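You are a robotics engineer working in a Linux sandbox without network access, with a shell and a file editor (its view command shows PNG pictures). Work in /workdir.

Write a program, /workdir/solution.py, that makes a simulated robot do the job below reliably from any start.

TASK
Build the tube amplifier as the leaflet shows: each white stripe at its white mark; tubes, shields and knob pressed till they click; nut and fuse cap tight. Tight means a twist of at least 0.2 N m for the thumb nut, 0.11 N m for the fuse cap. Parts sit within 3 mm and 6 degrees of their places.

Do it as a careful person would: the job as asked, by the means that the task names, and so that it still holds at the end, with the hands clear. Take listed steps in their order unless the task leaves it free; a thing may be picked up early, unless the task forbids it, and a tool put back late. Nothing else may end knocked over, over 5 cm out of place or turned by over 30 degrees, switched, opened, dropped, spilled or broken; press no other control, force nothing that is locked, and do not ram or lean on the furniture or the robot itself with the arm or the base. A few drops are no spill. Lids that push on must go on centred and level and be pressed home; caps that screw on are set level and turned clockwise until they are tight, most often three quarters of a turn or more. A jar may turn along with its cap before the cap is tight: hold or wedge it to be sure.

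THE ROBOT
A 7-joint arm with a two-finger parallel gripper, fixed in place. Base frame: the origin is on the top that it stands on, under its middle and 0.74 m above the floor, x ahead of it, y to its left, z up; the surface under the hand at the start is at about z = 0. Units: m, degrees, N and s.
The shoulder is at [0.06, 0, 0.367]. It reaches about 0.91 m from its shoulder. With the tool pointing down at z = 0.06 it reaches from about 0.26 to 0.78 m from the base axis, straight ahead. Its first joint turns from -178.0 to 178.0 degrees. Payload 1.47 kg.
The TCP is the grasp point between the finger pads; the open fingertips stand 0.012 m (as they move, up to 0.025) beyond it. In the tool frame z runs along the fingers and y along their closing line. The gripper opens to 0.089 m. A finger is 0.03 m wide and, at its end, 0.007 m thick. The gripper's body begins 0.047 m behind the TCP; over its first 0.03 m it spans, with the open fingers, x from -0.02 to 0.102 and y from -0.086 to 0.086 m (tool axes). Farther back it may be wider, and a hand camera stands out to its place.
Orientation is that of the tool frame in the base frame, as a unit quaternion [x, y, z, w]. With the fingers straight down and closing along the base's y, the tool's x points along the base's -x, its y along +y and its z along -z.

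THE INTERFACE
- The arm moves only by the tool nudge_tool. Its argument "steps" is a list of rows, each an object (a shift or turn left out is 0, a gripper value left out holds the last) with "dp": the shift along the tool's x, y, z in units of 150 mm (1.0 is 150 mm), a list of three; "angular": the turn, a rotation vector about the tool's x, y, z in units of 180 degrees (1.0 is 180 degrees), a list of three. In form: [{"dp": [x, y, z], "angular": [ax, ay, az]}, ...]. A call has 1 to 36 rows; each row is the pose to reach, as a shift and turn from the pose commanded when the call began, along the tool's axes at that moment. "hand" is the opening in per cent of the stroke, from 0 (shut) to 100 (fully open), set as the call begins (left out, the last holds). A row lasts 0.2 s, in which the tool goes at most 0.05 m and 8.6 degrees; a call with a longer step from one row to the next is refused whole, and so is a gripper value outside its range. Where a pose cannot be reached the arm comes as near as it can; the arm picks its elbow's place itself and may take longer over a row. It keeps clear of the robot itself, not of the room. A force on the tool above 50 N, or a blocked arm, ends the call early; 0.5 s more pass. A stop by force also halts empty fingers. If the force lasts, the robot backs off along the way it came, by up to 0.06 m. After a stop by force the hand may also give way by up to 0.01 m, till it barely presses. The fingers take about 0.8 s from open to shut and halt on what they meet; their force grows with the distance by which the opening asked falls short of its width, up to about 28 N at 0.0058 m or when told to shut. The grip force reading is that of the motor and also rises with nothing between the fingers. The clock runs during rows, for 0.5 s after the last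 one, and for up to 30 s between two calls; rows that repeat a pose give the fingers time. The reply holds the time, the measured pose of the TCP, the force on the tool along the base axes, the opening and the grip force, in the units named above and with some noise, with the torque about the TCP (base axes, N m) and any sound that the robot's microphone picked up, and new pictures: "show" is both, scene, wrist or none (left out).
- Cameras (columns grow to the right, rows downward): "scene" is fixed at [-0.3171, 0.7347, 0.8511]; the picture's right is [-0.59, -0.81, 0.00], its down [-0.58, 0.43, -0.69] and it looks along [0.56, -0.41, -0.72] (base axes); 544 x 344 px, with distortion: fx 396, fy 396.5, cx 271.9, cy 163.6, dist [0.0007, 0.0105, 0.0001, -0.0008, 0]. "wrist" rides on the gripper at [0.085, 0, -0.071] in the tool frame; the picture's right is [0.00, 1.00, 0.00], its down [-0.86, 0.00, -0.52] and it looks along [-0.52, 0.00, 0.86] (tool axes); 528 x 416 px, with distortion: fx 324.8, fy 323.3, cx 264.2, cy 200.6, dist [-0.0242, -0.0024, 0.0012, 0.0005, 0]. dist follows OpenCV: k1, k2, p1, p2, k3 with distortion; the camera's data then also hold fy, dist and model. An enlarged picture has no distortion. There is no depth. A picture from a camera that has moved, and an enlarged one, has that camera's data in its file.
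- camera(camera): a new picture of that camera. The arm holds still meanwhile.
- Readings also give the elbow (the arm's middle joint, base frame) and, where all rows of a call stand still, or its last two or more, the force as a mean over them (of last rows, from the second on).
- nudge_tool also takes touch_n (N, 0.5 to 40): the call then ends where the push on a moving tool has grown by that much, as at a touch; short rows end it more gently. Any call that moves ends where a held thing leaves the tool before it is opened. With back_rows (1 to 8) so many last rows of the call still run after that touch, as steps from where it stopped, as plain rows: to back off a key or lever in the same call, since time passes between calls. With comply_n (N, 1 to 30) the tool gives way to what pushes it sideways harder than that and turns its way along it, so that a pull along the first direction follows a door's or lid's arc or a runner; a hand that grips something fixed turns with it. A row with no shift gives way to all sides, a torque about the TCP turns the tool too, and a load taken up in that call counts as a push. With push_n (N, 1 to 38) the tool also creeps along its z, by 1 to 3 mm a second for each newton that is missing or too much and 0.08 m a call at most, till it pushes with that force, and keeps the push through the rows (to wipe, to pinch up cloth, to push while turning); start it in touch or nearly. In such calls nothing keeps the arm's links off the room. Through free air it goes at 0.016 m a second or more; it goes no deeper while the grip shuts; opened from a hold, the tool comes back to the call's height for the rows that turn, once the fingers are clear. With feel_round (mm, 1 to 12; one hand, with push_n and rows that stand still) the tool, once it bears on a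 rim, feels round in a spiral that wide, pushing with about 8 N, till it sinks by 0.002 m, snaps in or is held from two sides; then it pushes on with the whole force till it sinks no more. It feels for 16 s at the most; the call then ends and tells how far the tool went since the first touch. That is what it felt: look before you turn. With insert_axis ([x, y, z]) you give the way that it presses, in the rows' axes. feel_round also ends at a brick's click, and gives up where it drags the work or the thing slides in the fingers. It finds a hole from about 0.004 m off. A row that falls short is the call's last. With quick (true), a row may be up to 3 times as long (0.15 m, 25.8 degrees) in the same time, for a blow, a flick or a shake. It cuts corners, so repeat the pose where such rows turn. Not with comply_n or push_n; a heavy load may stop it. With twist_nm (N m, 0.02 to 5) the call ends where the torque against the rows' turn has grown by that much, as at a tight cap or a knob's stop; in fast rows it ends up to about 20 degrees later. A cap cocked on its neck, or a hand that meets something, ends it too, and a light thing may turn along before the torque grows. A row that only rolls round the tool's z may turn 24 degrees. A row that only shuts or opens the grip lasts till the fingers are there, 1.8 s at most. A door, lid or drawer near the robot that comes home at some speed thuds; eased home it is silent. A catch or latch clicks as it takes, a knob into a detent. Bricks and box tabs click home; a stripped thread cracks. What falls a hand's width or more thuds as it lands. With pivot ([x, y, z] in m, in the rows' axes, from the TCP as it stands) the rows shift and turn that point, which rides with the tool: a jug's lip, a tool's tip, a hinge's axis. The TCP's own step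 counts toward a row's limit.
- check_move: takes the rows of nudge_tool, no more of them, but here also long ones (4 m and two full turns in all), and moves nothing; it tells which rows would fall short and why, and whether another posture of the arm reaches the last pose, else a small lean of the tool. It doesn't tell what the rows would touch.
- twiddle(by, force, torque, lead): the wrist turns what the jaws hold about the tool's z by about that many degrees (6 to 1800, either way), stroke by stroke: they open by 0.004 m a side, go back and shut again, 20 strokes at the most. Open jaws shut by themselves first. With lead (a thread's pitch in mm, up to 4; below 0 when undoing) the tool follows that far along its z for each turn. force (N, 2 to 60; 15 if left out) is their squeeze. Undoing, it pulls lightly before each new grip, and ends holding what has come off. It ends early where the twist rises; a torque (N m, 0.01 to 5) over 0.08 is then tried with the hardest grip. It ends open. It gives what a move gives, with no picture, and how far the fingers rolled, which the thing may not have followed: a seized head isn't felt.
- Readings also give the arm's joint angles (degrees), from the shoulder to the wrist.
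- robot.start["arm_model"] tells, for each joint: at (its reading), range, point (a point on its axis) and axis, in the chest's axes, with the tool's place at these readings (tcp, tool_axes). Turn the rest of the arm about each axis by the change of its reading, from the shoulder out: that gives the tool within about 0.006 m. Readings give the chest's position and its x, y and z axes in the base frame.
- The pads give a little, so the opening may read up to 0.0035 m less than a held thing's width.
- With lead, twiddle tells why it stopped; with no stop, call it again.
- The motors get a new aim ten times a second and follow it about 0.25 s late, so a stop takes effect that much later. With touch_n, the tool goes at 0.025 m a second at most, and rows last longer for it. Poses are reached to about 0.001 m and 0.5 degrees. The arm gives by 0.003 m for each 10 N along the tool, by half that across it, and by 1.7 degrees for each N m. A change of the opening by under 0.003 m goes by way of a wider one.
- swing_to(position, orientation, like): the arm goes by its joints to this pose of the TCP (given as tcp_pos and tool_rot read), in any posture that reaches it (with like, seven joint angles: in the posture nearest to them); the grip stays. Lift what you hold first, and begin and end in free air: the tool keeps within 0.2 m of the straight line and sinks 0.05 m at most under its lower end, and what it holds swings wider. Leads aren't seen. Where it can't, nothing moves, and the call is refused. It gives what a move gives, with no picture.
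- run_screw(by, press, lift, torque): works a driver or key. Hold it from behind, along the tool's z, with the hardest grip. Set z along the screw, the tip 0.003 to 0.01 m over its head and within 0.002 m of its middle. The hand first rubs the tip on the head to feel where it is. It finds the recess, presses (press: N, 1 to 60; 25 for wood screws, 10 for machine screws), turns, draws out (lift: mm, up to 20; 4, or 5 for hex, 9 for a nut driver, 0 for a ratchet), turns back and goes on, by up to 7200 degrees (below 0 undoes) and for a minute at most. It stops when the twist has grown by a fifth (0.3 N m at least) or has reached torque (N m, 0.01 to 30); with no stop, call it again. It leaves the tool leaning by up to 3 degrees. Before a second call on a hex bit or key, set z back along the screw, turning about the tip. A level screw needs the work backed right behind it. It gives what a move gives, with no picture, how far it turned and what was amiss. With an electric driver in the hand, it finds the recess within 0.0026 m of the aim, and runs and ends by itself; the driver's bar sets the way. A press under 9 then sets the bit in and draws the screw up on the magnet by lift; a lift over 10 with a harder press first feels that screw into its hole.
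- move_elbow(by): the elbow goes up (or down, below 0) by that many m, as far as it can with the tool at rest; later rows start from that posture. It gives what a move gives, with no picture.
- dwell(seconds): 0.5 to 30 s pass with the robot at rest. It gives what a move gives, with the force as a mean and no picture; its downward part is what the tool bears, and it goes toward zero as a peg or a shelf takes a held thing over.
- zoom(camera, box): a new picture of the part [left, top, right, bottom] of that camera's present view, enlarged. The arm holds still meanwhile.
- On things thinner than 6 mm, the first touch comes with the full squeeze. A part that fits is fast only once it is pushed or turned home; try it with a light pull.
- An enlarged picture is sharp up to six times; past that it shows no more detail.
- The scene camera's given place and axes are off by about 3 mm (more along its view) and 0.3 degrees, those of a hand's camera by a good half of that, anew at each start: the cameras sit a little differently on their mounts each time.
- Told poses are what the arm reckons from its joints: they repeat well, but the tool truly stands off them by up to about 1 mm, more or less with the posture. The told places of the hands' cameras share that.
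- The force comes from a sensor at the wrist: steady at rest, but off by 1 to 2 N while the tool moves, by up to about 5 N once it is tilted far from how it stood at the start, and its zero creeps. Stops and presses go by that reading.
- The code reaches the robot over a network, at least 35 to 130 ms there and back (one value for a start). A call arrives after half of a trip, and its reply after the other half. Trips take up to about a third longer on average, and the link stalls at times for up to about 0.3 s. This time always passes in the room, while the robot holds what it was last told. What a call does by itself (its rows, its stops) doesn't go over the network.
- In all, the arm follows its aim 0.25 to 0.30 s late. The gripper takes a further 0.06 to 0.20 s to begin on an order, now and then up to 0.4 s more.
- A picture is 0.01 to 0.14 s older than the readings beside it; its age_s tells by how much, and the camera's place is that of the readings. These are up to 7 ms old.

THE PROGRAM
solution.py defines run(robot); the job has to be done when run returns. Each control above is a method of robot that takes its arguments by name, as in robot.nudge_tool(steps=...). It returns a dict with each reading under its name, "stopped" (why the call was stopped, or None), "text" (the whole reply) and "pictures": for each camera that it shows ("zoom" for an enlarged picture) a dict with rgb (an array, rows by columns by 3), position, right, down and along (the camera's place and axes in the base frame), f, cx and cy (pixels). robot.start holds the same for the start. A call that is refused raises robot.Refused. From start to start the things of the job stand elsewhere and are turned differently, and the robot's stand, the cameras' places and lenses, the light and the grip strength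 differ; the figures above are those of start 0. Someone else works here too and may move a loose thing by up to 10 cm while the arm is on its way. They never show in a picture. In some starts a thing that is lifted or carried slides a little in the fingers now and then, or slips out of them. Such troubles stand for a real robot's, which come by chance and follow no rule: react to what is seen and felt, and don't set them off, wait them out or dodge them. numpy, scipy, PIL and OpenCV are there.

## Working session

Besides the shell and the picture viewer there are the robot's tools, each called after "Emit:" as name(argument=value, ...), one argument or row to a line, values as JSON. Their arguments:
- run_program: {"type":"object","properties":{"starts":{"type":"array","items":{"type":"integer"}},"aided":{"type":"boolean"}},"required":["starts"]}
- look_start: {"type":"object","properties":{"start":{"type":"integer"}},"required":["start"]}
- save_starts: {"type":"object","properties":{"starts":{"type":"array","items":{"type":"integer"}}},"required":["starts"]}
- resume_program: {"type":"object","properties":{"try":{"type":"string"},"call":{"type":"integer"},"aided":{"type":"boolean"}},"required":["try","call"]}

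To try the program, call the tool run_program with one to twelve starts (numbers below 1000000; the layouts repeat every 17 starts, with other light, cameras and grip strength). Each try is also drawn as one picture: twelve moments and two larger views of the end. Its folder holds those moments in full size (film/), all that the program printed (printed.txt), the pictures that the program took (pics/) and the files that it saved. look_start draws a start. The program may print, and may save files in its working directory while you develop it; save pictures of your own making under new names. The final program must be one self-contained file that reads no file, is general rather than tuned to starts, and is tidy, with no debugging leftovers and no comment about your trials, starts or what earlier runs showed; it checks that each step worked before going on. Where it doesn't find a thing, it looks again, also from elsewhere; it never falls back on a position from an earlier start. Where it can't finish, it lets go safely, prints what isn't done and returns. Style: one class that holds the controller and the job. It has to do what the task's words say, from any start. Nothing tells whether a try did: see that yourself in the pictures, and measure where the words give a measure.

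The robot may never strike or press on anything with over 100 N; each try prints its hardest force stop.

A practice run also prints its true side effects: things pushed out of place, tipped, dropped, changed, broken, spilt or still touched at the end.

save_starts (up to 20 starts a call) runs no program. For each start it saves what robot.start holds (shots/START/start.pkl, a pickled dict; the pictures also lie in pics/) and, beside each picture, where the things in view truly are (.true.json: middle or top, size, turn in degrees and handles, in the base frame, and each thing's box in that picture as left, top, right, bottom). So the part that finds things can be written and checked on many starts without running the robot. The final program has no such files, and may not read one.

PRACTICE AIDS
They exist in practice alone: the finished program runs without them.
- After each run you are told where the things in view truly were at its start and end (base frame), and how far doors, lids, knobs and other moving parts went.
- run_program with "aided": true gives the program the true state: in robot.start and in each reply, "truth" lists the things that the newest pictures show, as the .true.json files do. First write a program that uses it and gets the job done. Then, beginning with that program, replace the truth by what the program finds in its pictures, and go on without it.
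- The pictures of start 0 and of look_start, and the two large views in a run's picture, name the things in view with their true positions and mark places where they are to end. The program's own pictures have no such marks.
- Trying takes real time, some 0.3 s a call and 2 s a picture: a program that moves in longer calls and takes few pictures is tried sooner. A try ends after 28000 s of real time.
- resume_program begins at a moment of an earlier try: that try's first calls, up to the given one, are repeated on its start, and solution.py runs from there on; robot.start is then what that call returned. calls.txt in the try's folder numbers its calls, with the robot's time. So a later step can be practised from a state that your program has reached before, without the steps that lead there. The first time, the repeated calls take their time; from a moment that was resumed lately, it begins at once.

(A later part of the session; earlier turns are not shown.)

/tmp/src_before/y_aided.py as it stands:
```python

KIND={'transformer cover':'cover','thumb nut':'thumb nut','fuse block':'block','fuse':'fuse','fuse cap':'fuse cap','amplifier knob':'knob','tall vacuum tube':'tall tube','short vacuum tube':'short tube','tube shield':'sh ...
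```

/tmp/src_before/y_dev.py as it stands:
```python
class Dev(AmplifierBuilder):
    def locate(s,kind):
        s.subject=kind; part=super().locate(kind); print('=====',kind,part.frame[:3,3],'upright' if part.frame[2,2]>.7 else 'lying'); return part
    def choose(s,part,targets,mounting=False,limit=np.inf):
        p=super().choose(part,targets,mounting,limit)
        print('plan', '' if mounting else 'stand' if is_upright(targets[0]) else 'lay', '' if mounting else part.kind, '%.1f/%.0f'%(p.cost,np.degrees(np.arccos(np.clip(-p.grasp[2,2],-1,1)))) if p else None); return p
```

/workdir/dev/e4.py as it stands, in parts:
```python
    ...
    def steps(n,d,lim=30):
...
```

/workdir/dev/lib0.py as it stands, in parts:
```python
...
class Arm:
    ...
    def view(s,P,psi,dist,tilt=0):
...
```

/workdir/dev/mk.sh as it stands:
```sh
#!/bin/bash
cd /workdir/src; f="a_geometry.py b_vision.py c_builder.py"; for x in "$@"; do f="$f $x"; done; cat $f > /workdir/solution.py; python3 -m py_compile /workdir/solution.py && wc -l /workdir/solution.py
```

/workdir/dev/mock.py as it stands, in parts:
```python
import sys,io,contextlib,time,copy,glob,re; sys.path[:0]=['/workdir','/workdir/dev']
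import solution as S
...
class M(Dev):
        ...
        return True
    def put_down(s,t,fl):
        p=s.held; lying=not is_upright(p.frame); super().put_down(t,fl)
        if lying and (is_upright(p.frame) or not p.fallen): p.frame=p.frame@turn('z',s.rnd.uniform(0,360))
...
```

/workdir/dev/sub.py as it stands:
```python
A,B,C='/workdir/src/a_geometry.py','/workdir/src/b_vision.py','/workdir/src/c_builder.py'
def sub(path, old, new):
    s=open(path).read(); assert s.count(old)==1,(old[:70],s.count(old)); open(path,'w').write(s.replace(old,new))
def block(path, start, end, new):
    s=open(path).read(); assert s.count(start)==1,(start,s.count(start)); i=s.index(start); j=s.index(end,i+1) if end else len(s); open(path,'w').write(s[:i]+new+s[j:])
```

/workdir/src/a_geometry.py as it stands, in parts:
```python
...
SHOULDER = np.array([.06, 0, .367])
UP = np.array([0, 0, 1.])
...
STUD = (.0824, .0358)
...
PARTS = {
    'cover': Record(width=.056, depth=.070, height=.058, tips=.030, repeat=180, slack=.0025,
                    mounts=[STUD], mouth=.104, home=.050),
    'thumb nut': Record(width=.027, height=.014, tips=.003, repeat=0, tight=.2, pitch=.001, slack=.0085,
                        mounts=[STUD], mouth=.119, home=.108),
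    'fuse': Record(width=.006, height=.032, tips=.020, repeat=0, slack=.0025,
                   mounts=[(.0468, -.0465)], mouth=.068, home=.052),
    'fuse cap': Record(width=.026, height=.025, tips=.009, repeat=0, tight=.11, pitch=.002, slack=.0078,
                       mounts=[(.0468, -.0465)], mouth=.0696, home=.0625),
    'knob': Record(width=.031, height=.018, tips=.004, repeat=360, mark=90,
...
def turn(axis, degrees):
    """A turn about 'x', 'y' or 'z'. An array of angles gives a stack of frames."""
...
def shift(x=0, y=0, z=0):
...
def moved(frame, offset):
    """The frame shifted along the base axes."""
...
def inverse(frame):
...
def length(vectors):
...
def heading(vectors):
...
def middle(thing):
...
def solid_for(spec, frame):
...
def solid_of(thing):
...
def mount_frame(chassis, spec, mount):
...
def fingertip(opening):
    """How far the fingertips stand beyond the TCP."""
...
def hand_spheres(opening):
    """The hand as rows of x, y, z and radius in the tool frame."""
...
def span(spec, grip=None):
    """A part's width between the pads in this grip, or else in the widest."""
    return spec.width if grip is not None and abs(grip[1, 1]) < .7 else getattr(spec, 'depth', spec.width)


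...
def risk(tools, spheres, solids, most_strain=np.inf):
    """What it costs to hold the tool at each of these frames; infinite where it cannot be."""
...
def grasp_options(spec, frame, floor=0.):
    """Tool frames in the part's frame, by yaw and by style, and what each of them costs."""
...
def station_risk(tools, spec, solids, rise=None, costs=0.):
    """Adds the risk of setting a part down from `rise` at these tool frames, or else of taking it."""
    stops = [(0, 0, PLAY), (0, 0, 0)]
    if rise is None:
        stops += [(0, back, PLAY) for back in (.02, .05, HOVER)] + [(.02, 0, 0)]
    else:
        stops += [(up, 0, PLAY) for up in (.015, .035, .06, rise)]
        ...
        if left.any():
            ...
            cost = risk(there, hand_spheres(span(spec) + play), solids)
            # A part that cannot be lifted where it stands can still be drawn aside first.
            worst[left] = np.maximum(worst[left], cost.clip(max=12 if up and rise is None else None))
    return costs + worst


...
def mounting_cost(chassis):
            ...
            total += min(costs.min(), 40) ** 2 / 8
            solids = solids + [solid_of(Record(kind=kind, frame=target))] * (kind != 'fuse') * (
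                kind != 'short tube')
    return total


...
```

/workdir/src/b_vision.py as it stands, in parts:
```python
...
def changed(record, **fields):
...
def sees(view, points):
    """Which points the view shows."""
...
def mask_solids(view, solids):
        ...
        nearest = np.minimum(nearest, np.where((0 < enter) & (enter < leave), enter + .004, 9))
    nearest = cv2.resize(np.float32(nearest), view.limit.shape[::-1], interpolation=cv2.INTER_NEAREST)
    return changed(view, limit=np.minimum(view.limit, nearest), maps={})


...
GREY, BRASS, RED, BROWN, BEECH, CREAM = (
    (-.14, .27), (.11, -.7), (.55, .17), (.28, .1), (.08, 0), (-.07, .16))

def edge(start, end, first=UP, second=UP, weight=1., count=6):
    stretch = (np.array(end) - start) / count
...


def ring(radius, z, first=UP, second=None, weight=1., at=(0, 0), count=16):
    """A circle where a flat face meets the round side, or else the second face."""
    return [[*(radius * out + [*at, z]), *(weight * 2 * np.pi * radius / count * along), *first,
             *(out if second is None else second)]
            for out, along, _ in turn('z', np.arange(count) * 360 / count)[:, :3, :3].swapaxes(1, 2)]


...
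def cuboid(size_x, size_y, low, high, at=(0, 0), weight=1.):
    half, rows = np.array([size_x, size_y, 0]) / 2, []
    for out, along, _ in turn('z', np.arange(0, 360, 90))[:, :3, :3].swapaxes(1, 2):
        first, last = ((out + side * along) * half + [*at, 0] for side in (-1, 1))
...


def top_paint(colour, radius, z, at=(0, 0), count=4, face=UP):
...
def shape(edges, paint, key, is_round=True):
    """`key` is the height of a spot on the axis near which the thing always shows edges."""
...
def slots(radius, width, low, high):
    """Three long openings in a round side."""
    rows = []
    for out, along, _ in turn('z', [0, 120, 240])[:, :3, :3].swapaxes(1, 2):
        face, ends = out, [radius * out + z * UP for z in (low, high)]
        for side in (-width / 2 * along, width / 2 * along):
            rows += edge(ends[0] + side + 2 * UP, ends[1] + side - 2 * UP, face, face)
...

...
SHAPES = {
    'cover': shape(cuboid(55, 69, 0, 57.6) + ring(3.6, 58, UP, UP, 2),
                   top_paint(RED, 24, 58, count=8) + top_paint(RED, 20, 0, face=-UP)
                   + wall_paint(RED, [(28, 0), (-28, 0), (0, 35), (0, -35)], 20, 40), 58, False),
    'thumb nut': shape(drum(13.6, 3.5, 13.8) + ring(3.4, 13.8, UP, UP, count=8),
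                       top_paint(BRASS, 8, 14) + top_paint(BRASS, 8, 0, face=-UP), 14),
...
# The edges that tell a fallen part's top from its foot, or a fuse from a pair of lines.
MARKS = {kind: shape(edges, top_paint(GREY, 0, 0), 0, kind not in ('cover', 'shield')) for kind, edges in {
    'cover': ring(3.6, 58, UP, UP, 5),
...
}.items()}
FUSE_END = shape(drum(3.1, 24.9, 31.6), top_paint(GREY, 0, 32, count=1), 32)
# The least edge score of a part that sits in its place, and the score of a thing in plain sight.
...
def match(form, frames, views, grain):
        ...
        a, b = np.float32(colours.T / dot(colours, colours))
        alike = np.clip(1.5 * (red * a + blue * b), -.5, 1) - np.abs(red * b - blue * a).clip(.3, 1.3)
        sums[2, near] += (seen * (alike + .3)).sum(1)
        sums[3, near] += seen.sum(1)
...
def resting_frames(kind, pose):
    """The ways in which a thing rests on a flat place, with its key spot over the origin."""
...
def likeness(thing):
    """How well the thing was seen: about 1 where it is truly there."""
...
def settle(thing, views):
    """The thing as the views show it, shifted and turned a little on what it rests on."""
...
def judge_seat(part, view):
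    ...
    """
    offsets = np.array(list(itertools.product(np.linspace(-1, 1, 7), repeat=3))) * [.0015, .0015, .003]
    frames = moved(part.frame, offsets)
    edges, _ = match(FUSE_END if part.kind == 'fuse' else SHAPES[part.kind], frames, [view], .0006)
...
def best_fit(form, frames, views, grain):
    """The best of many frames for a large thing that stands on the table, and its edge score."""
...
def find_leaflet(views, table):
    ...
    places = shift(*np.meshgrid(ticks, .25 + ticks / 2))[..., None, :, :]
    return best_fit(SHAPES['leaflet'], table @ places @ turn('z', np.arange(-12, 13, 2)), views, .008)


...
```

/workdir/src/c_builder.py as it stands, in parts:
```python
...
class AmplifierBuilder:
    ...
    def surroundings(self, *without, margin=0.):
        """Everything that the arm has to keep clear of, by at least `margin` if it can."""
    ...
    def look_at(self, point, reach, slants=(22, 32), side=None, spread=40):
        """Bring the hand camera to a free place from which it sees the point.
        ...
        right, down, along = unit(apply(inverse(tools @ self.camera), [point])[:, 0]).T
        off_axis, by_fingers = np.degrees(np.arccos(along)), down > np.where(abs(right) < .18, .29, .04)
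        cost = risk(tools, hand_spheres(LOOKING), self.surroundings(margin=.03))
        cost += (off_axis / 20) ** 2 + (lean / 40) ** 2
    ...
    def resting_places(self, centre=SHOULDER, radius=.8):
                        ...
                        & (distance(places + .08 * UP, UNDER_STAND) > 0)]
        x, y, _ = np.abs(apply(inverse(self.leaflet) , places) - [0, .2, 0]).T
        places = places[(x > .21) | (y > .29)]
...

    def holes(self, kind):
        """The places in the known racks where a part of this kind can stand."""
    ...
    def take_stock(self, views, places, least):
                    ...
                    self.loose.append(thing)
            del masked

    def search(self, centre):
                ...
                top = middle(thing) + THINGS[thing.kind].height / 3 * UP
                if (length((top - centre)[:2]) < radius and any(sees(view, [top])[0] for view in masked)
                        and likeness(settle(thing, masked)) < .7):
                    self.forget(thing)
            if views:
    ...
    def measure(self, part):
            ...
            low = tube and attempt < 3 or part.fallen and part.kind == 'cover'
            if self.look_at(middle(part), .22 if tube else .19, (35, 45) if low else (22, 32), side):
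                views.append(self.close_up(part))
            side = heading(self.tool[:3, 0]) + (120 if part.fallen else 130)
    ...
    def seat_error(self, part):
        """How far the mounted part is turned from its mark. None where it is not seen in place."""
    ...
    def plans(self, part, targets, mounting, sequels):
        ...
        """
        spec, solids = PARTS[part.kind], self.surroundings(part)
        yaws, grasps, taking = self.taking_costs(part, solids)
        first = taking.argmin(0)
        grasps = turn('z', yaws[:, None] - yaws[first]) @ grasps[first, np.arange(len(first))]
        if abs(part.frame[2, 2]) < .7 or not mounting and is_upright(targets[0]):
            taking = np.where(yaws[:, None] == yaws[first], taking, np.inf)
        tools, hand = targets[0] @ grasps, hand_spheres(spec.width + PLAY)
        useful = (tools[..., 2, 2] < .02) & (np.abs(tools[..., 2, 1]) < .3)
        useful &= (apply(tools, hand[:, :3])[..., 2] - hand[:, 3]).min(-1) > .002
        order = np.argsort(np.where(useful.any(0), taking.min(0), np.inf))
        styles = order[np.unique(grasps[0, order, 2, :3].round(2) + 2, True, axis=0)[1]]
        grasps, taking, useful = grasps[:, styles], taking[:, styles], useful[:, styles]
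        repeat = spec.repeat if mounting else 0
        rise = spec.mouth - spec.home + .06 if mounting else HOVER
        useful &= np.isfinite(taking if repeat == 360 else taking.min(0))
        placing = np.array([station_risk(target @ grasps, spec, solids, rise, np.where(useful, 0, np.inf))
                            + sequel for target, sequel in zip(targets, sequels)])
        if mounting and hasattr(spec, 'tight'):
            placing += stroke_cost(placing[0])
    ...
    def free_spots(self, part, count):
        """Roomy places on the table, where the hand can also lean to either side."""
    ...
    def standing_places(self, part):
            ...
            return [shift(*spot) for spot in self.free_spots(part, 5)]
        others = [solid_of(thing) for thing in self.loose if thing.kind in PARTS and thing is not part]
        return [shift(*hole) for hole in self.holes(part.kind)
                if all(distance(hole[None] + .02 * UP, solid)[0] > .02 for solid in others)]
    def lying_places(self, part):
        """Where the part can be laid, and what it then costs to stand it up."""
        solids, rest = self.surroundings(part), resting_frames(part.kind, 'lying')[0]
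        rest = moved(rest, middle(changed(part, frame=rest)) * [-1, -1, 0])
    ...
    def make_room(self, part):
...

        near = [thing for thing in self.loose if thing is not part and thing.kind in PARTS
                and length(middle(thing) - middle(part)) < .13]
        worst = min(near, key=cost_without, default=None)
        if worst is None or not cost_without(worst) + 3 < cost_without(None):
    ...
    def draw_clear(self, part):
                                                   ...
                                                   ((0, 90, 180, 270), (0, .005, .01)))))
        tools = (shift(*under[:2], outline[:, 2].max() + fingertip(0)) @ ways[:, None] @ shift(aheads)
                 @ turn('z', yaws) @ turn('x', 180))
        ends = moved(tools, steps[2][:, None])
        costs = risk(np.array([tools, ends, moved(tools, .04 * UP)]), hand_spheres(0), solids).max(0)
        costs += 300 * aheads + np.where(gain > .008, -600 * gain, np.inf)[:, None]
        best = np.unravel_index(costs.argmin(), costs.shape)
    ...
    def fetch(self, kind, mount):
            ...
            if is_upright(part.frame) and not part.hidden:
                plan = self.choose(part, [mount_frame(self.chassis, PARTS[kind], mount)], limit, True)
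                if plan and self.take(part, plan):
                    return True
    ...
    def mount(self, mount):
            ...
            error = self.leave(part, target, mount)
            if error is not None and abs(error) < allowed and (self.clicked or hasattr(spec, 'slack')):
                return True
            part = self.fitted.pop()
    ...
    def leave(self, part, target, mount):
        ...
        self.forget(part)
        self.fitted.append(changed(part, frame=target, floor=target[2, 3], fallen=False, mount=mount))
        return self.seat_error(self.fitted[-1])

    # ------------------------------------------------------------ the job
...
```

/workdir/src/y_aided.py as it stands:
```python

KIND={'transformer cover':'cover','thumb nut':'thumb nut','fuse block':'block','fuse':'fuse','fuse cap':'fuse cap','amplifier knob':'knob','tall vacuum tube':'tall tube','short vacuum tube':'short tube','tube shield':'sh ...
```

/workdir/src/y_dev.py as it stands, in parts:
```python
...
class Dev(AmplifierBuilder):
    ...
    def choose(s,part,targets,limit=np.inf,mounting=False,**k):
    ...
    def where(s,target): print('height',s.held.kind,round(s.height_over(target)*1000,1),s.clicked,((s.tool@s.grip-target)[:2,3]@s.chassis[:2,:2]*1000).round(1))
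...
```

```bash
cd /workdir; python3 - <<'E'
import sys; sys.path[:0]=['/workdir/dev']
from sub import *
sub(A,"""tight=.2, pitch=.001, slack=.0085,
                        mounts=[STUD], mouth=.119, home=.108),""","""tight=.2, pitch=.001,
                        slack=.0085, mounts=[STUD], mouth=.119, home=.108),""")
sub(A,"""tight=.11, pitch=.002, slack=.0078,
                       mounts=""","""tight=.11, pitch=.002,
                       slack=.0078, mounts=""")
sub(A,"""    return spec.width if grip is not None and abs(grip[1, 1]) < .7 else getattr(spec, 'depth', spec.width)
""","""    if grip is not None and abs(grip[1, 1]) < .7:
        return spec.width
    return getattr(spec, 'depth', spec.width)
""")
sub(A,'''"""Adds the risk of setting a part down from `rise` at these tool frames, or else of taking it."""''','''"""Adds the risk of setting a part down from `rise` at these frames, or else of taking it."""''')
sub(A,"""            # A part that cannot be lifted where it stands can still be drawn aside first.
            worst[left] = np.maximum(worst[left], cost.clip(max=12 if up and rise is None else None))
""","""            if up and rise is None:
                # A part that cannot be lifted where it stands can still be drawn aside first.
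                cost = cost.clip(max=12)
            worst[left] = np.maximum(worst[left], cost)
""")
sub(A,"""            solids = solids + [solid_of(Record(kind=kind, frame=target))] * (kind != 'fuse') * (
                kind != 'short tube')
""","""            if kind not in ('fuse', 'short tube'):
                solids.append(solid_for(spec, target))
""")
sub(B,"cv2.resize(np.float32(nearest), view.limit.shape[::-1], interpolation","cv2.resize(np.float32(nearest), view.size, interpolation")
sub(B,"""    return [[*(radius * out + [*at, z]), *(weight * 2 * np.pi * radius / count * along), *first,
             *(out if second is None else second)]
            for out, along, _ in turn('z', np.arange(count) * 360 / count)[:, :3, :3].swapaxes(1, 2)]
""","""    return [[*(radius * out + [*at, z]), *(weight * 2 * np.pi * radius / count * along), *first,
             *(out if second is None else second)] for out, along in spokes(count)]
""")
sub(B,'''def edge(start''','''def spokes(count):
    """Evenly spaced directions round z, each with its tangent."""
    return turn('z', np.arange(count) * 360 / count)[:, :3, :2].swapaxes(1, 2)


def edge(start''')
sub(B,"for out, along, _ in turn('z', np.arange(0, 360, 90))[:, :3, :3].swapaxes(1, 2):","for out, along in spokes(4):")
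sub(B,"""    for out, along, _ in turn('z', [0, 120, 240])[:, :3, :3].swapaxes(1, 2):
        face, ends = out, [radius * out + z * UP for z in (low, high)]
""","""    for face, along in spokes(3):
        ends = [radius * face + z * UP for z in (low, high)]
""")
block(B,"MARKS = {kind: shape","FUSE_END","""MARKS = {kind: shape(edges, top_paint(GREY, 0, 0), 0, is_round) for kind, is_round, edges in (
    ('cover', False, ring(3.6, 58, UP, UP, 5)),
    ('thumb nut', True, ring(7.7, 0, -UP, -UP) + ring(4.4, 0, -UP, -UP)),
    ('fuse', True, [row for z in (.2, 6.8, 25.2, 31.8) for row in ring(3, z)]),
    ('fuse cap', True, ring(9, 0, -UP, -UP)),
    ('knob', True, ring(4.7, 0, -UP, -UP) + ring(3.2, 1, -UP, -UP)),
    ('shield', False, slots(19.4, 8, 34, 66)),
)}
""")
sub(B,"""        alike = np.clip(1.5 * (red * a + blue * b), -.5, 1) - np.abs(red * b - blue * a).clip(.3, 1.3)
""","""        along, across = red * a + blue * b, np.abs(red * b - blue * a)
        alike = np.clip(1.5 * along, -.5, 1) - np.clip(across, .3, 1.3)
""")
sub(B,"""    offsets = np.array(list(itertools.product(np.linspace(-1, 1, 7), repeat=3))) * [.0015, .0015, .003]
""","""    ticks = np.linspace(-.0015, .0015, 7)
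    offsets = np.array(list(itertools.product(ticks, ticks, 2 * ticks)))
""")
sub(B,"""    return best_fit(SHAPES['leaflet'], table @ places @ turn('z', np.arange(-12, 13, 2)), views, .008)
""","""    frames = table @ places @ turn('z', np.arange(-12, 13, 2))
    return best_fit(SHAPES['leaflet'], frames, views, .008)
""")
sub(C,"""        off_axis, by_fingers = np.degrees(np.arccos(along)), down > np.where(abs(right) < .18, .29, .04)
""","""        off_axis = np.degrees(np.arccos(along))
        by_fingers = down > np.where(np.abs(right) < .18, .29, .04)
""")
sub(C,"""                if (length((top - centre)[:2]) < radius and any(sees(view, [top])[0] for view in masked)
                        and likeness(settle(thing, masked)) < .7):
""","""                shown = any(sees(view, [top])[0] for view in masked)
                if (shown and length((top - centre)[:2]) < radius
                        and likeness(settle(thing, masked)) < .7):
""")
sub(C,"""            if self.look_at(middle(part), .22 if tube else .19, (35, 45) if low else (22, 32), side):
""","""            slants = (35, 45) if low else (22, 32)
            if self.look_at(middle(part), .22 if tube else .19, slants, side):
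""")
sub(C,"""        placing = np.array([station_risk(target @ grasps, spec, solids, rise, np.where(useful, 0, np.inf))
                            + sequel for target, sequel in zip(targets, sequels)])
""","""        barred = np.where(useful, 0, np.inf)
        placing = np.array([station_risk(target @ grasps, spec, solids, rise, barred) + sequel
                            for target, sequel in zip(targets, sequels)])
""")
sub(C,"""        others = [solid_of(thing) for thing in self.loose if thing.kind in PARTS and thing is not part]
""","""        others = [solid_of(thing) for thing in self.neighbours(part)]
""")
sub(C,"""        near = [thing for thing in self.loose if thing is not part and thing.kind in PARTS
                and length(middle(thing) - middle(part)) < .13]
""","""        near = [thing for thing in self.neighbours(part)
                if length(middle(thing) - middle(part)) < .13]
""")
sub(C,'''    def holes(self, kind):''','''    def neighbours(self, part):
        """The other loose parts."""
        return [thing for thing in self.loose if thing.kind in PARTS and thing is not part]

    def holes(self, kind):''')
block(C,"        solids, rest = self.surroundings(part), resting_frames","    def put_down(","""        spec, solids = PARTS[part.kind], self.surroundings(part)
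        rest = resting_frames(part.kind, 'lying')[0]
        rest = moved(rest, middle(changed(part, frame=rest)) * [-1, -1, 0])
        frames = [shift(*spot) @ turn('z', heading(spot - SHOULDER) + angle) @ rest
                  for spot in self.free_spots(part, 4) for angle in (-110, -70, 70, 110, 180)]
        sequels = []
        for frame in frames:
            _, grasps, costs = grasp_options(spec, frame)
            costs[(grasps[..., 2, 2] > -.5) | (np.abs((frame @ grasps)[..., 2, 1]) > .1)] = np.inf
            costs[costs > costs.min() + 1] = np.inf
            sequels.append(station_risk(frame @ grasps, spec, solids, costs=costs).min())
        frames = moved(np.array(frames), (.007 if part.fallen else 0) * UP)
        return frames, np.array(sequels) - min(*sequels, 9)

""")
sub(C,"""        tools = (shift(*under[:2], outline[:, 2].max() + fingertip(0)) @ ways[:, None] @ shift(aheads)
                 @ turn('z', yaws) @ turn('x', 180))
        ends = moved(tools, steps[2][:, None])
        costs = risk(np.array([tools, ends, moved(tools, .04 * UP)]), hand_spheres(0), solids).max(0)
""","""        top = shift(*under[:2], outline[:, 2].max() + fingertip(0))
        tools = top @ ways[:, None] @ shift(aheads) @ turn('z', yaws) @ turn('x', 180)
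        stations = np.array([tools, moved(tools, steps[2][:, None]), moved(tools, .04 * UP)])
        costs = risk(stations, hand_spheres(0), solids).max(0)
""")
sub(C,"""                plan = self.choose(part, [mount_frame(self.chassis, PARTS[kind], mount)], limit, True)
""","""                target = mount_frame(self.chassis, PARTS[kind], mount)
                plan = self.choose(part, [target], limit, mounting=True)
""")
sub(C,"""            if error is not None and abs(error) < allowed and (self.clicked or hasattr(spec, 'slack')):
""","""            holds = self.clicked or hasattr(spec, 'slack')
            if holds and error is not None and abs(error) < allowed:
""")
sub(C,"""        self.fitted.append(changed(part, frame=target, floor=target[2, 3], fallen=False, mount=mount))
        return self.seat_error(self.fitted[-1])
""","""        part = changed(part, frame=target, floor=target[2, 3], fallen=False, mount=mount)
        self.fitted.append(part)
        return self.seat_error(part)
""")
sub(C,"inverse(self.leaflet) , places","inverse(self.leaflet), places")
sub(C,"            del masked\n","")
E
dev/mk.sh; awk 'length>100{print FILENAME":"FNR": "length": "$0}' src/[abc]_*.py; dev/mk.sh y_aided.py y_dev.py; bash dev/mall.sh | cut -c1-260
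```

```text
2089 /workdir/solution.py
2127 /workdir/solution.py
0 17s cpu, 430 robot | cover 1.8/16 | nut 8.8/16 | fuse 2.3/16 | cap 5.8/16 | knob 8.4/25 | tall 0.1/0 | tall stand tall 1.0/55 | tall 0.0/0 | short 0.9/8 | short 0.0/0 | shield 1.4/8 | shield 2.1/16 All done. 
1 21s cpu, 430 robot | cover 0.6/8 | nut 6.2/8 | fuse 2.6/25 | cap 4.2/16 | knob 4.4/16 | tall stand tall 0.6/45 | tall 0.0/0 | tall stand tall 0.6/45 | tall 0.0/0 | short 0.5/8 | short 0.0/0 | shield 1.0/8 | shield 1.0/8 All done. 
2 21s cpu, 480 robot | cover 0.3/8 | nut 5.1/0 | fuse 1.9/16 | cap 5.8/16 | knob 2.0/16 | tall stand tall 2.0/65 | tall 0.3/8 az-31 | tall stand tall 1.1/65 | tall 0.3/8 | short 2.9/25 | short 3.7/25 | shield 4.1/25 | shield 2.5/16 All done. 
3 20s cpu, 448 robot | cover 0.3/8 | nut 5.5/0 | fuse 2.5/25 | cap 6.7/16 | knob 2.8/16 | tall 0.3/8 | tall stand tall 1.0/55 | tall 0.0/0 | short 2.1/16 | short 0.6/8 | shield 3.4/16 | shield 1.2/8 All done. 
4 17s cpu, 421 robot | cover 0.3/8 | nut 5.7/8 | fuse 2.5/16 | cap 6.4/16 | knob 3.0/16 | tall 0.3/8 | tall 0.0/0 | short 2.1/16 | short 0.6/8 | shield 2.4/16 | shield 1.2/8 All done. 
5 23s cpu, 473 robot | cover 0.0/0 | nut 7.9/16 | fuse 3.3/25 | cap 3.2/16 | knob 1.4/8 | tall stand tall None lay tall None stand shield 0.1/0 | tall stand tall 4.6/90 | tall 0.0/0 | tall stand tall 2.6/90 | tall 0.0/0 | short 0.4/8 | short 0.2/0 | shield 1.1
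6 17s cpu, 448 robot | cover 0.3/8 | nut 5.1/8 | fuse 2.5/25 | cap 4.3/16 | knob 2.6/16 | tall 0.0/0 | tall stand tall 2.2/65 | tall 0.0/0 | short 1.2/16 | short 0.3/8 | shield 1.4/8 | shield 0.6/0 All done. 
7 16s cpu, 443 robot | cover 0.3/8 | nut 4.9/8 | fuse 2.2/16 | cap 6.0/16 | knob 5.6/25 | tall 0.3/8 | tall stand tall 2.3/90 | tall 0.0/0 | short 2.3/16 | short 1.2/8 | shield 2.6/16 | shield 1.8/8 All done. 
8 18s cpu, 475 robot | cover 1.1/16 | nut 6.9/16 | fuse 2.8/25 | cap 7.4/25 | knob 9.4/25 | tall stand tall 1.1/65 | tall 0.3/8 | tall stand tall 1.4/55 | tall 0.0/0 | short 2.3/16 | short stand short 0.9/45 | short 0.4/8 | shield 2.5/16 | shield 1.0/8 All don
9 27s cpu, 536 robot stand nut 0.0/0 | cover 0.3/8 | nut 5.0/0 | fuse 2.3/16 | cap 6.3/16 | knob None stand knob 0.8/8 | knob 2.3/16 | tall 0.3/8 | tall stand tall None lay tall 1.8/105 | tall stand tall 0.6/45 | tall 0.3/0 | short 2.5/25 | short 1.3/16 | shie
10 20s cpu, 449 robot | cover 0.2/0 | nut 4.7/0 | fuse 1.6/16 | cap 4.6/16 | knob 2.1/8 | tall 0.3/8 | tall stand tall 3.8/90 | tall 0.1/0 | short 1.6/16 | short stand short 2.5/45 | short 1.2/16 | shield 2.8/16 | shield 4.1/25 All done. 
11 20s cpu, 443 robot | cover 1.2/8 | nut 6.3/8 | fuse 1.8/16 | cap 5.3/16 | knob None stand knob 0.3/8 | knob 9.8/25 | tall 0.0/0 | tall stand tall 1.5/65 | tall 0.0/0 | short 0.7/8 | short 0.0/0 | shield 1.1/8 | shield 0.3/0 All done. 
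12 21s cpu, 454 robot | cover 0.3/8 | nut 5.5/8 | fuse 1.0/16 | cap 3.5/16 | knob 2.0/16 | tall stand tall 2.5/65 | tall 0.0/0 | tall stand tall 1.6/45 | tall 0.0/0 | short 0.3/8 | short 0.0/0 | shield 0.9/8 | shield 0.9/8 All done. 
13 21s cpu, 539 robot stand cap 0.0/0 | cover 0.3/8 | nut 4.9/0 | fuse 1.8/16 | cap 5.1/16 | knob 2.2/16 | tall stand tall 2.3/78 | tall 0.2/0 | tall stand tall 8.5/45 | tall 0.0/0 | short 1.9/16 | short stand short 1.6/78 | short 0.8/8 | shield 2.3/16 | shiel
14 19s cpu, 425 robot | cover 0.0/0 | nut 5.9/8 | fuse None stand fuse None None stand fuse None None stand fuse None 19.9/45 | cap 3.3/16 | knob 1.9/16 | tall 0.0/0 | tall stand tall 2.5/65 | tall 0.0/0 | short 0.3/8 | short 0.0/0 | shield 1.0/8 | shield 0.4/
15 20s cpu, 469 robot | cover 0.0/0 | nut 4.5/0 | fuse 0.3/8 | cap 1.5/8 | knob 0.2/0 | tall stand tall 1.7/65 | tall 0.5/0 | tall stand tall None lay tall 2.7/90 | tall stand tall 0.7/45 | tall 0.3/8 | short 1.0/16 az38 | short 2.6/16 | shield 4.8/25 | shield
16 31s cpu, 491 robot | cover 0.6/8 | nut 4.7/0 | fuse 2.8/25 | cap 6.9/16 | knob None stand knob 2.4/16 | knob 4.2/8 | tall stand tall None lay tall None stand shield 0.2/0 | tall stand tall 1.1/55 | tall 0.0/0 | tall stand tall 1.6/78 | tall 0.0/0 | short 0.
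```

```bash
cd /workdir; dev/mk.sh; cp solution.py dev/final_v1.py
```

```text
2089 /workdir/solution.py
```

Emit:
run_program(
  starts=[152,153,154,155,156,157,158,159],
)

```text
start 152: the program ran to its end; ended at 1041 s after 753 calls; force stops 0; side effects: none; picture: runs/034_start152/film.png
truly, at the start (base frame, m): amplifier chassis middle [0.217, 0.295, 0.06], turned -89.0 degrees; transformer cover middle [0.299, 0.029, 0.029], turned -179.0 degrees; tall vacuum tube middle [0.329, 0.642, 0.018], turned -56.0 degrees; tall vacuum tube middle [0.122, 0.495, 0.017], turned -90.0 degrees; short vacuum tube middle [0.353, 0.533, 0.037], turned -141.0 degrees; short vacuum tube middle [0.082, 0.638, 0.037], turned -27.0 degrees; tube shield middle [0.349, 0.605, 0.039], turned 171.0 degrees; tube shield middle [0.354, 0.335, 0.039], turned 114.0 degrees; thumb nut middle [0.356, -0.063, 0.007], turned 67.0 degrees; fuse cap middle [0.326, -0.165, 0.013], turned 138.0 degrees; amplifier knob middle [0.199, -0.1, 0.009], turned 15.0 degrees; leaflet middle [0.506, 0.237, 0.133], turned -90.0 degrees; tube holder middle [0.245, 0.525, 0.009], turned -88.0 degrees
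truly, at the end (base frame, m): amplifier chassis middle [0.217, 0.295, 0.06], turned -89.0 degrees; transformer cover middle [0.254, 0.214, 0.079], turned -89.0 degrees; tall vacuum tube middle [0.258, 0.383, 0.102], turned -89.0 degrees; tall vacuum tube middle [0.259, 0.311, 0.102], turned -88.0 degrees; short vacuum tube middle [0.181, 0.31, 0.088], turned -88.0 degrees; short vacuum tube middle [0.18, 0.382, 0.088], turned -90.0 degrees; tube shield middle [0.181, 0.31, 0.089], turned 172.0 degrees; tube shield middle [0.18, 0.382, 0.089], turned 45.0 degrees; fuse cap middle [0.171, 0.248, 0.075], turned 59.0 degrees; amplifier knob middle [0.172, 0.19, 0.062], turned -89.0 degrees; tube holder middle [0.245, 0.525, 0.009], turned -88.0 degrees; leaflet middle [0.506, 0.237, 0.133], turned -90.0 degrees
fuse cap: the fingers met something
All done.

start 153: the program ran to its end; ended at 1018 s after 688 calls; force stops 0; side effects: none; picture: runs/034_start153/film.png
truly, at the start (base frame, m): amplifier chassis middle [0.233, 0.184, 0.06], turned -87.0 degrees; transformer cover middle [0.38, -0.014, 0.029], turned 85.0 degrees; tall vacuum tube middle [0.339, 0.482, 0.056], turned -97.0 degrees; tall vacuum tube middle [0.157, 0.433, 0.017], turned 83.0 degrees; short vacuum tube middle [0.312, 0.417, 0.042], turned -87.0 degrees; short vacuum tube middle [0.132, 0.564, 0.037], turned -153.0 degrees; tube shield middle [0.342, 0.583, 0.039], turned 93.0 degrees; tube shield middle [0.457, 0.631, 0.039], turned -105.0 degrees; thumb nut middle [0.28, -0.239, 0.007], turned 95.0 degrees; fuse cap middle [0.256, -0.15, 0.013], turned -167.0 degrees; amplifier knob middle [0.282, -0.012, 0.009], turned 125.0 degrees; leaflet middle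 [0.545, 0.209, 0.133], turned -91.0 degrees; tube holder middle [0.293, 0.463, 0.009], turned -112.0 degrees
truly, at the end (base frame, m): amplifier chassis middle [0.233, 0.184, 0.06], turned -87.0 degrees; transformer cover middle [0.274, 0.104, 0.079], turned 93.0 degrees; tall vacuum tube middle [0.274, 0.202, 0.102], turned -86.0 degrees; tall vacuum tube middle [0.27, 0.274, 0.102], turned -86.0 degrees; short vacuum tube middle [0.196, 0.198, 0.088], turned -86.0 degrees; short vacuum tube middle [0.192, 0.27, 0.088], turned -87.0 degrees; tube shield middle [0.192, 0.27, 0.089], turned -144.0 degrees; tube shield middle [0.196, 0.198, 0.089], turned 67.0 degrees; thumb nut middle [0.274, 0.104, 0.115], turned 73.0 degrees; fuse cap middle [0.19, 0.135, 0.075], turned -77.0 degrees; amplifier knob middle [0.193, 0.077, 0.062], turned -86.0 degrees; tube holder middle [0.293, 0.463, 0.009], turned -112.0 degrees; leaflet middle [0.545, 0.209, 0.133], turned -91.0 degrees; fuse block middle [0.249, -0.096, 0.007], turned -88.0 degrees
All done.

start 154: the program ran to its end; ended at 956 s after 614 calls; force stops 0; side effects: none; picture: runs/034_start154/film.png
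truly, at the start (base frame, m): amplifier chassis middle [0.328, -0.016, 0.06], turned -139.0 degrees; transformer cover middle [0.222, -0.297, 0.029], turned 141.0 degrees; tall vacuum tube middle [0.526, 0.283, 0.017], turned 43.0 degrees; tall vacuum tube middle [0.446, 0.224, 0.017], turned 52.0 degrees; short vacuum tube middle [0.546, 0.078, 0.042], turned -108.0 degrees; short vacuum tube middle [0.587, 0.318, 0.037], turned -155.0 degrees; tube shield middle [0.471, 0.368, 0.039], turned -60.0 degrees; tube shield middle [0.736, 0.082, 0.039], turned 108.0 degrees; fuse cap middle [0.134, -0.279, 0.013], turned 180.0 degrees; amplifier knob middle [0.193, -0.234, 0.009], turned -129.0 degrees; leaflet middle [0.565, -0.124, 0.133], turned -131.0 degrees; tube holder middle [0.544, 0.127, 0.009], turned -133.0 degrees
truly, at the end (base frame, m): amplifier chassis middle [0.328, -0.016, 0.06], turned -139.0 degrees; transformer cover middle [0.29, -0.097, 0.079], turned -139.0 degrees; tall vacuum tube middle [0.422, 0.01, 0.102], turned -140.0 degrees; tall vacuum tube middle [0.367, -0.037, 0.102], turned -140.0 degrees; short vacuum tube middle [0.316, 0.022, 0.088], turned -139.0 degrees; short vacuum tube middle [0.371, 0.069, 0.088], turned -140.0 degrees; tube shield middle [0.316, 0.022, 0.089], turned -100.0 degrees; tube shield middle [0.371, 0.069, 0.089], turned 19.0 degrees; thumb nut middle [0.289, -0.097, 0.115], turned 1.0 degrees; fuse cap middle [0.263, -0.011, 0.075], turned -78.0 degrees; amplifier knob middle [0.219, -0.049, 0.062], turned -137.0 degrees; tube holder middle [0.544, 0.127, 0.009], turned -133.0 degrees; leaflet middle [0.565, -0.124, 0.133], turned -131.0 degrees; fuse block middle [0.172, -0.142, 0.007], turned -161.0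 degrees
All done.

start 155: the program ran to its end; ended at 984 s after 697 calls; force stops 0; side effects: none; picture: runs/034_start155/film.png
truly, at the start (base frame, m): amplifier chassis middle [0.231, -0.11, 0.06], turned -130.0 degrees; transformer cover middle [0.406, -0.151, 0.029], turned -50.0 degrees; tall vacuum tube middle [0.571, 0.194, 0.017], turned -95.0 degrees; tall vacuum tube middle [0.337, 0.167, 0.017], turned 57.0 degrees; short vacuum tube middle [0.473, -0.085, 0.037], turned 62.0 degrees; short vacuum tube middle [0.299, 0.123, 0.037], turned 139.0 degrees; tube shield middle [0.622, 0.057, 0.039], turned -149.0 degrees; tube shield middle [0.453, 0.205, 0.039], turned 51.0 degrees; thumb nut middle [0.104, -0.284, 0.007], turned 58.0 degrees; fuse cap middle [0.214, -0.352, 0.013], turned 50.0 degrees; leaflet middle [0.504, -0.268, 0.133], turned -135.0 degrees; fuse block middle [0.107, -0.406, 0.007], turned -161.0 degrees
truly, at the end (base frame, m): amplifier chassis middle [0.247, -0.118, 0.06], turned -121.0 degrees; transformer cover middle [0.235, -0.206, 0.079], turned -121.0 degrees; tall vacuum tube middle [0.328, -0.065, 0.102], turned -123.0 degrees; tall vacuum tube middle [0.291, -0.126, 0.102], turned -123.0 degrees; short vacuum tube middle [0.262, -0.024, 0.088], turned -121.0 degrees; short vacuum tube middle [0.224, -0.086, 0.088], turned -123.0 degrees; tube shield middle [0.224, -0.086, 0.089], turned -121.0 degrees; tube shield middle [0.262, -0.024, 0.089], turned 10.0 degrees; thumb nut middle [0.235, -0.207, 0.115], turned 66.0 degrees; fuse cap middle [0.183, -0.134, 0.075], turned 94.0 degrees; amplifier knob middle [0.153, -0.183, 0.062], turned -125.0 degrees; tube holder middle [0.474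, 0.057, 0.009], turned -133.0 degrees; leaflet middle [0.504, -0.268, 0.133], turned -135.0 degrees
tall tube: it slipped out of the fingers
All done.

start 156: the program ran to its end; ended at 1002 s after 678 calls; force stops 0; side effects: none; picture: runs/034_start156/film.png
truly, at the start (base frame, m): amplifier chassis middle [0.259, -0.105, 0.06], turned -142.0 degrees; transformer cover middle [0.13, -0.333, 0.029], turned -139.0 degrees; tall vacuum tube middle [0.64, -0.049, 0.017], turned -151.0 degrees; tall vacuum tube middle [0.409, 0.087, 0.056], turned -177.0 degrees; short vacuum tube middle [0.516, -0.038, 0.037], turned 109.0 degrees; short vacuum tube middle [0.558, 0.217, 0.037], turned 7.0 degrees; tube shield middle [0.296, 0.184, 0.039], turned 37.0 degrees; tube shield middle [0.465, 0.253, 0.039], turned -88.0 degrees; thumb nut middle [0.406, -0.16, 0.007], turned -6.0 degrees; fuse cap middle [0.227, -0.398, 0.013], turned 28.0 degrees; tube holder middle [0.455, 0.068, 0.009], turned -157.0 degrees; leaflet middle [0.483, -0.302, 0.133], turned -137.0 degrees
truly, at the end (base frame, m): amplifier chassis middle [0.266, -0.111, 0.06], turned -136.0 degrees; transformer cover middle [0.232, -0.194, 0.079], turned -136.0 degrees; tall vacuum tube middle [0.359, -0.081, 0.102], turned -136.0 degrees; tall vacuum tube middle [0.307, -0.13, 0.102], turned -137.0 degrees; short vacuum tube middle [0.253, -0.074, 0.088], turned -137.0 degrees; short vacuum tube middle [0.305, -0.024, 0.088], turned -136.0 degrees; tube shield middle [0.253, -0.074, 0.089], turned 32.0 degrees; tube shield middle [0.305, -0.024, 0.089], turned -125.0 degrees; thumb nut middle [0.232, -0.194, 0.115], turned -64.0 degrees; fuse cap middle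 [0.201, -0.11, 0.075], turned 119.0 degrees; amplifier knob middle [0.159, -0.15, 0.062], turned -136.0 degrees; tube holder middle [0.455, 0.068, 0.009], turned -157.0 degrees; leaflet middle [0.483, -0.302, 0.133], turned -137.0 degrees; fuse block middle [0.098, -0.255, 0.007], turned -136.0 degrees
All done.

start 157: the program ran to its end; ended at 794 s after 560 calls; force stops 0; side effects: none; picture: runs/034_start157/film.png
truly, at the start (base frame, m): amplifier chassis middle [0.255, 0.085, 0.06], turned -97.0 degrees; transformer cover middle [0.249, -0.284, 0.029], turned 113.0 degrees; tall vacuum tube middle [0.34, 0.37, 0.056], turned -74.0 degrees; tall vacuum tube middle [0.271, 0.299, 0.056], turned -109.0 degrees; short vacuum tube middle [0.341, 0.3, 0.042], turned -64.0 degrees; short vacuum tube middle [0.212, 0.524, 0.037], turned -96.0 degrees; tube shield middle [0.169, 0.334, 0.039], turned 80.0 degrees; tube shield middle [0.245, 0.457, 0.039], turned -4.0 degrees; thumb nut middle [0.258, -0.109, 0.007], turned -155.0 degrees; fuse cap middle [0.313, -0.107, 0.013], turned 124.0 degrees; amplifier knob middle [0.447, -0.181, 0.009], turned 53.0 degrees; leaflet middle [0.516, 0.184, 0.133], turned -92.0 degrees; tube holder middle [0.306, 0.335, 0.009], turned -89.0 degrees
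truly, at the end (base frame, m): amplifier chassis middle [0.273, 0.085, 0.06], turned -88.0 degrees; transformer cover middle [0.312, 0.004, 0.079], turned 92.0 degrees; tall vacuum tube middle [0.311, 0.174, 0.102], turned -88.0 degrees; tall vacuum tube middle [0.314, 0.103, 0.102], turned -88.0 degrees; short vacuum tube middle [0.236, 0.099, 0.088], turned -86.0 degrees; short vacuum tube middle [0.233, 0.171, 0.088], turned -87.0 degrees; tube shield middle [0.236, 0.099, 0.089], turned 32.0 degrees; tube shield middle [0.233, 0.171, 0.089], turned -31.0 degrees; thumb nut middle [0.312, 0.004, 0.115], turned -130.0 degrees; fuse cap middle [0.229, 0.037, 0.075], turned 171.0 degrees; amplifier knob middle [0.231, -0.021, 0.062], turned -89.0 degrees; tube holder middle [0.306, 0.334, 0.009], turned -89.0 degrees; leaflet middle [0.516, 0.184, 0.133], turned -92.0 degrees; fuse block middle [0.313, -0.18, 0.007], turned -76.0 degrees
All done.

start 158: the program ran to its end; ended at 899 s after 596 calls; force stops 0; side effects: none; picture: runs/034_start158/film.png
truly, at the start (base frame, m): amplifier chassis middle [0.325, -0.098, 0.06], turned -126.0 degrees; transformer cover middle [0.142, -0.408, 0.029], turned -19.0 degrees; tall vacuum tube middle [0.74, 0.167, 0.017], turned 111.0 degrees; tall vacuum tube middle [0.332, 0.144, 0.017], turned -38.0 degrees; short vacuum tube middle [0.592, 0.077, 0.042], turned -127.0 degrees; short vacuum tube middle [0.403, 0.285, 0.037], turned -19.0 degrees; tube shield middle [0.719, 0.204, 0.039], turned -2.0 degrees; tube shield middle [0.641, 0.263, 0.039], turned 148.0 degrees; thumb nut middle [0.219, 0.007, 0.007], turned 134.0 degrees; fuse cap middle [0.159, -0.246, 0.013], turned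 -90.0 degrees; amplifier knob middle [0.263, -0.343, 0.009], turned 68.0 degrees; leaflet middle [0.554, -0.216, 0.133], turned -133.0 degrees
truly, at the end (base frame, m): amplifier chassis middle [0.325, -0.097, 0.06], turned -126.0 degrees; transformer cover middle [0.306, -0.185, 0.079], turned -125.0 degrees; tall vacuum tube middle [0.41, -0.05, 0.102], turned -127.0 degrees; tall vacuum tube middle [0.368, -0.109, 0.102], turned -124.0 degrees; short vacuum tube middle [0.305, -0.063, 0.088], turned -124.0 degrees; short vacuum tube middle [0.347, -0.005, 0.088], turned -126.0 degrees; tube shield middle [0.305, -0.063, 0.089], turned -77.0 degrees; tube shield middle [0.347, -0.005, 0.089], turned 173.0 degrees; thumb nut middle [0.306, -0.185, 0.115], turned 142.0 degrees; fuse cap middle [0.26, -0.108, 0.075], turned -37.0 degrees; amplifier knob middle [0.227, -0.155, 0.062], turned -125.0 degrees; leaflet middle [0.554, -0.216, 0.133], turned -133.0 degrees; tube holder middle [0.606, 0.124, 0.009], turned -152.0 degrees; fuse block middle [0.071, -0.159, 0.007], turned -166.0 degrees
All done.

start 159: the program ran to its end; ended at 914 s after 637 calls; force stops 0; side effects: none; picture: runs/034_start159/film.png
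truly, at the start (base frame, m): amplifier chassis middle [0.295, -0.067, 0.06], turned -144.0 degrees; transformer cover middle [0.169, -0.446, 0.029], turned -36.0 degrees; tall vacuum tube middle [0.574, 0.093, 0.017], turned 137.0 degrees; tall vacuum tube middle [0.431, 0.189, 0.056], turned -146.0 degrees; short vacuum tube middle [0.598, 0.029, 0.037], turned 80.0 degrees; short vacuum tube middle [0.472, 0.246, 0.042], turned -136.0 degrees; tube shield middle [0.703, 0.053, 0.039], turned -45.0 degrees; tube shield middle [0.643, 0.172, 0.039], turned -42.0 degrees; fuse cap middle [0.135, -0.321, 0.013], turned 5.0 degrees; amplifier knob middle [0.15, -0.262, 0.009], turned 125.0 degrees; tube holder middle [0.48, 0.197, 0.009], turned -126.0 degrees; leaflet middle [0.477, -0.216, 0.133], turned -133.0 degrees
truly, at the end (base frame, m): amplifier chassis middle [0.307, -0.08, 0.06], turned -135.0 degrees; transformer cover middle [0.275, -0.164, 0.079], turned -136.0 degrees; tall vacuum tube middle [0.399, -0.047, 0.102], turned -133.0 degrees; tall vacuum tube middle [0.348, -0.098, 0.102], turned -135.0 degrees; short vacuum tube middle [0.343, 0.008, 0.088], turned -135.0 degrees; short vacuum tube middle [0.293, -0.043, 0.088], turned -134.0 degrees; tube shield middle [0.343, 0.008, 0.089], turned -69.0 degrees; tube shield middle [0.293, -0.043, 0.089], turned -77.0 degrees; thumb nut middle [0.275, -0.164, 0.115], turned 168.0 degrees; fuse cap middle [0.242, -0.08, 0.075], turned 61.0 degrees; amplifier knob middle [0.201, -0.122, 0.062], turned -135.0 degrees; leaflet middle [0.477, -0.216, 0.133], turned -133.0 degrees; tube holder middle [0.479, 0.196, 0.009], turned -126.0 degrees; fuse block middle [0.109, -0.171, 0.007], turned -109.0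 degrees
cover: it does not go in
All done.
```

View /workdir/runs/034_start152/film.png

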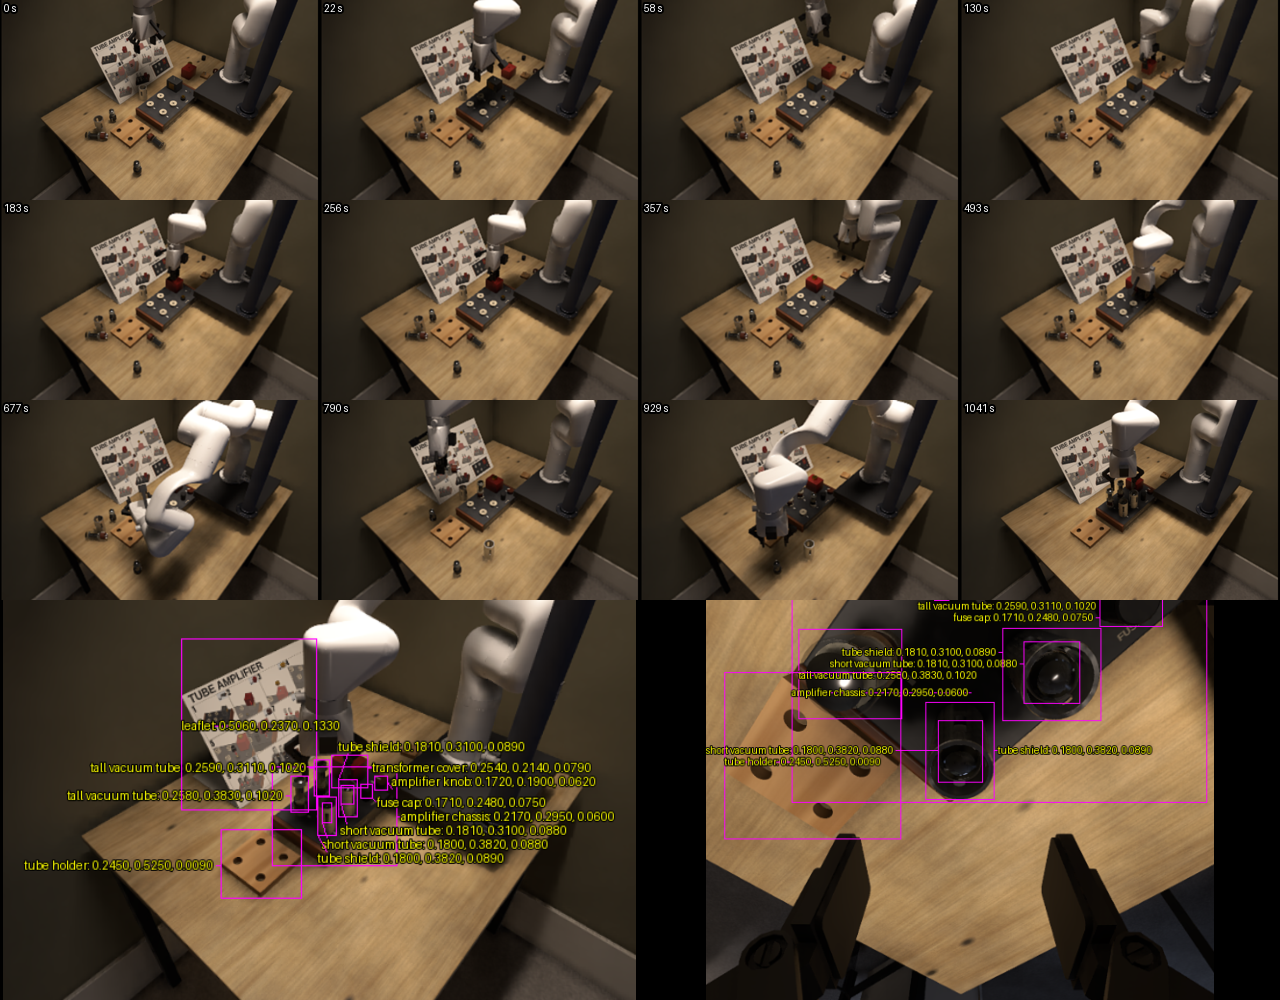

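```bash
cd /workdir; ls runs/034_start152 | head; head -30 runs/034_start152/calls.txt | cut -c1-200; ls runs/034_start152/pics | wc -l; df -h . | tail -1
```

```text
calls.txt
film
film.png
pics
printed.txt
solution.py
1 0.1 s camera
2 2.0 s nudge_tool
3 5.9 s swing_to
4 5.9 s camera
5 6.0 s camera
6 8.9 s nudge_tool
7 11.8 s swing_to
8 13.5 s nudge_tool
9 13.6 s zoom
10 13.6 s camera
11 14.4 s nudge_tool
12 17.2 s swing_to
13 17.2 s zoom
14 17.3 s camera
15 18.1 s nudge_tool
16 21.2 s swing_to
17 21.2 s zoom
18 21.3 s camera
19 22.4 s nudge_tool
20 23.8 s swing_to
21 23.9 s camera
22 24.7 s nudge_tool
23 27.1 s swing_to
24 27.2 s camera
25 28.1 s nudge_tool
26 29.8 s swing_to
27 29.9 s camera
28 31.0 s nudge_tool
29 33.4 s swing_to
30 35.9 s swing_to
290
/dev/vda        252G  4.4G   77G   6% /
```

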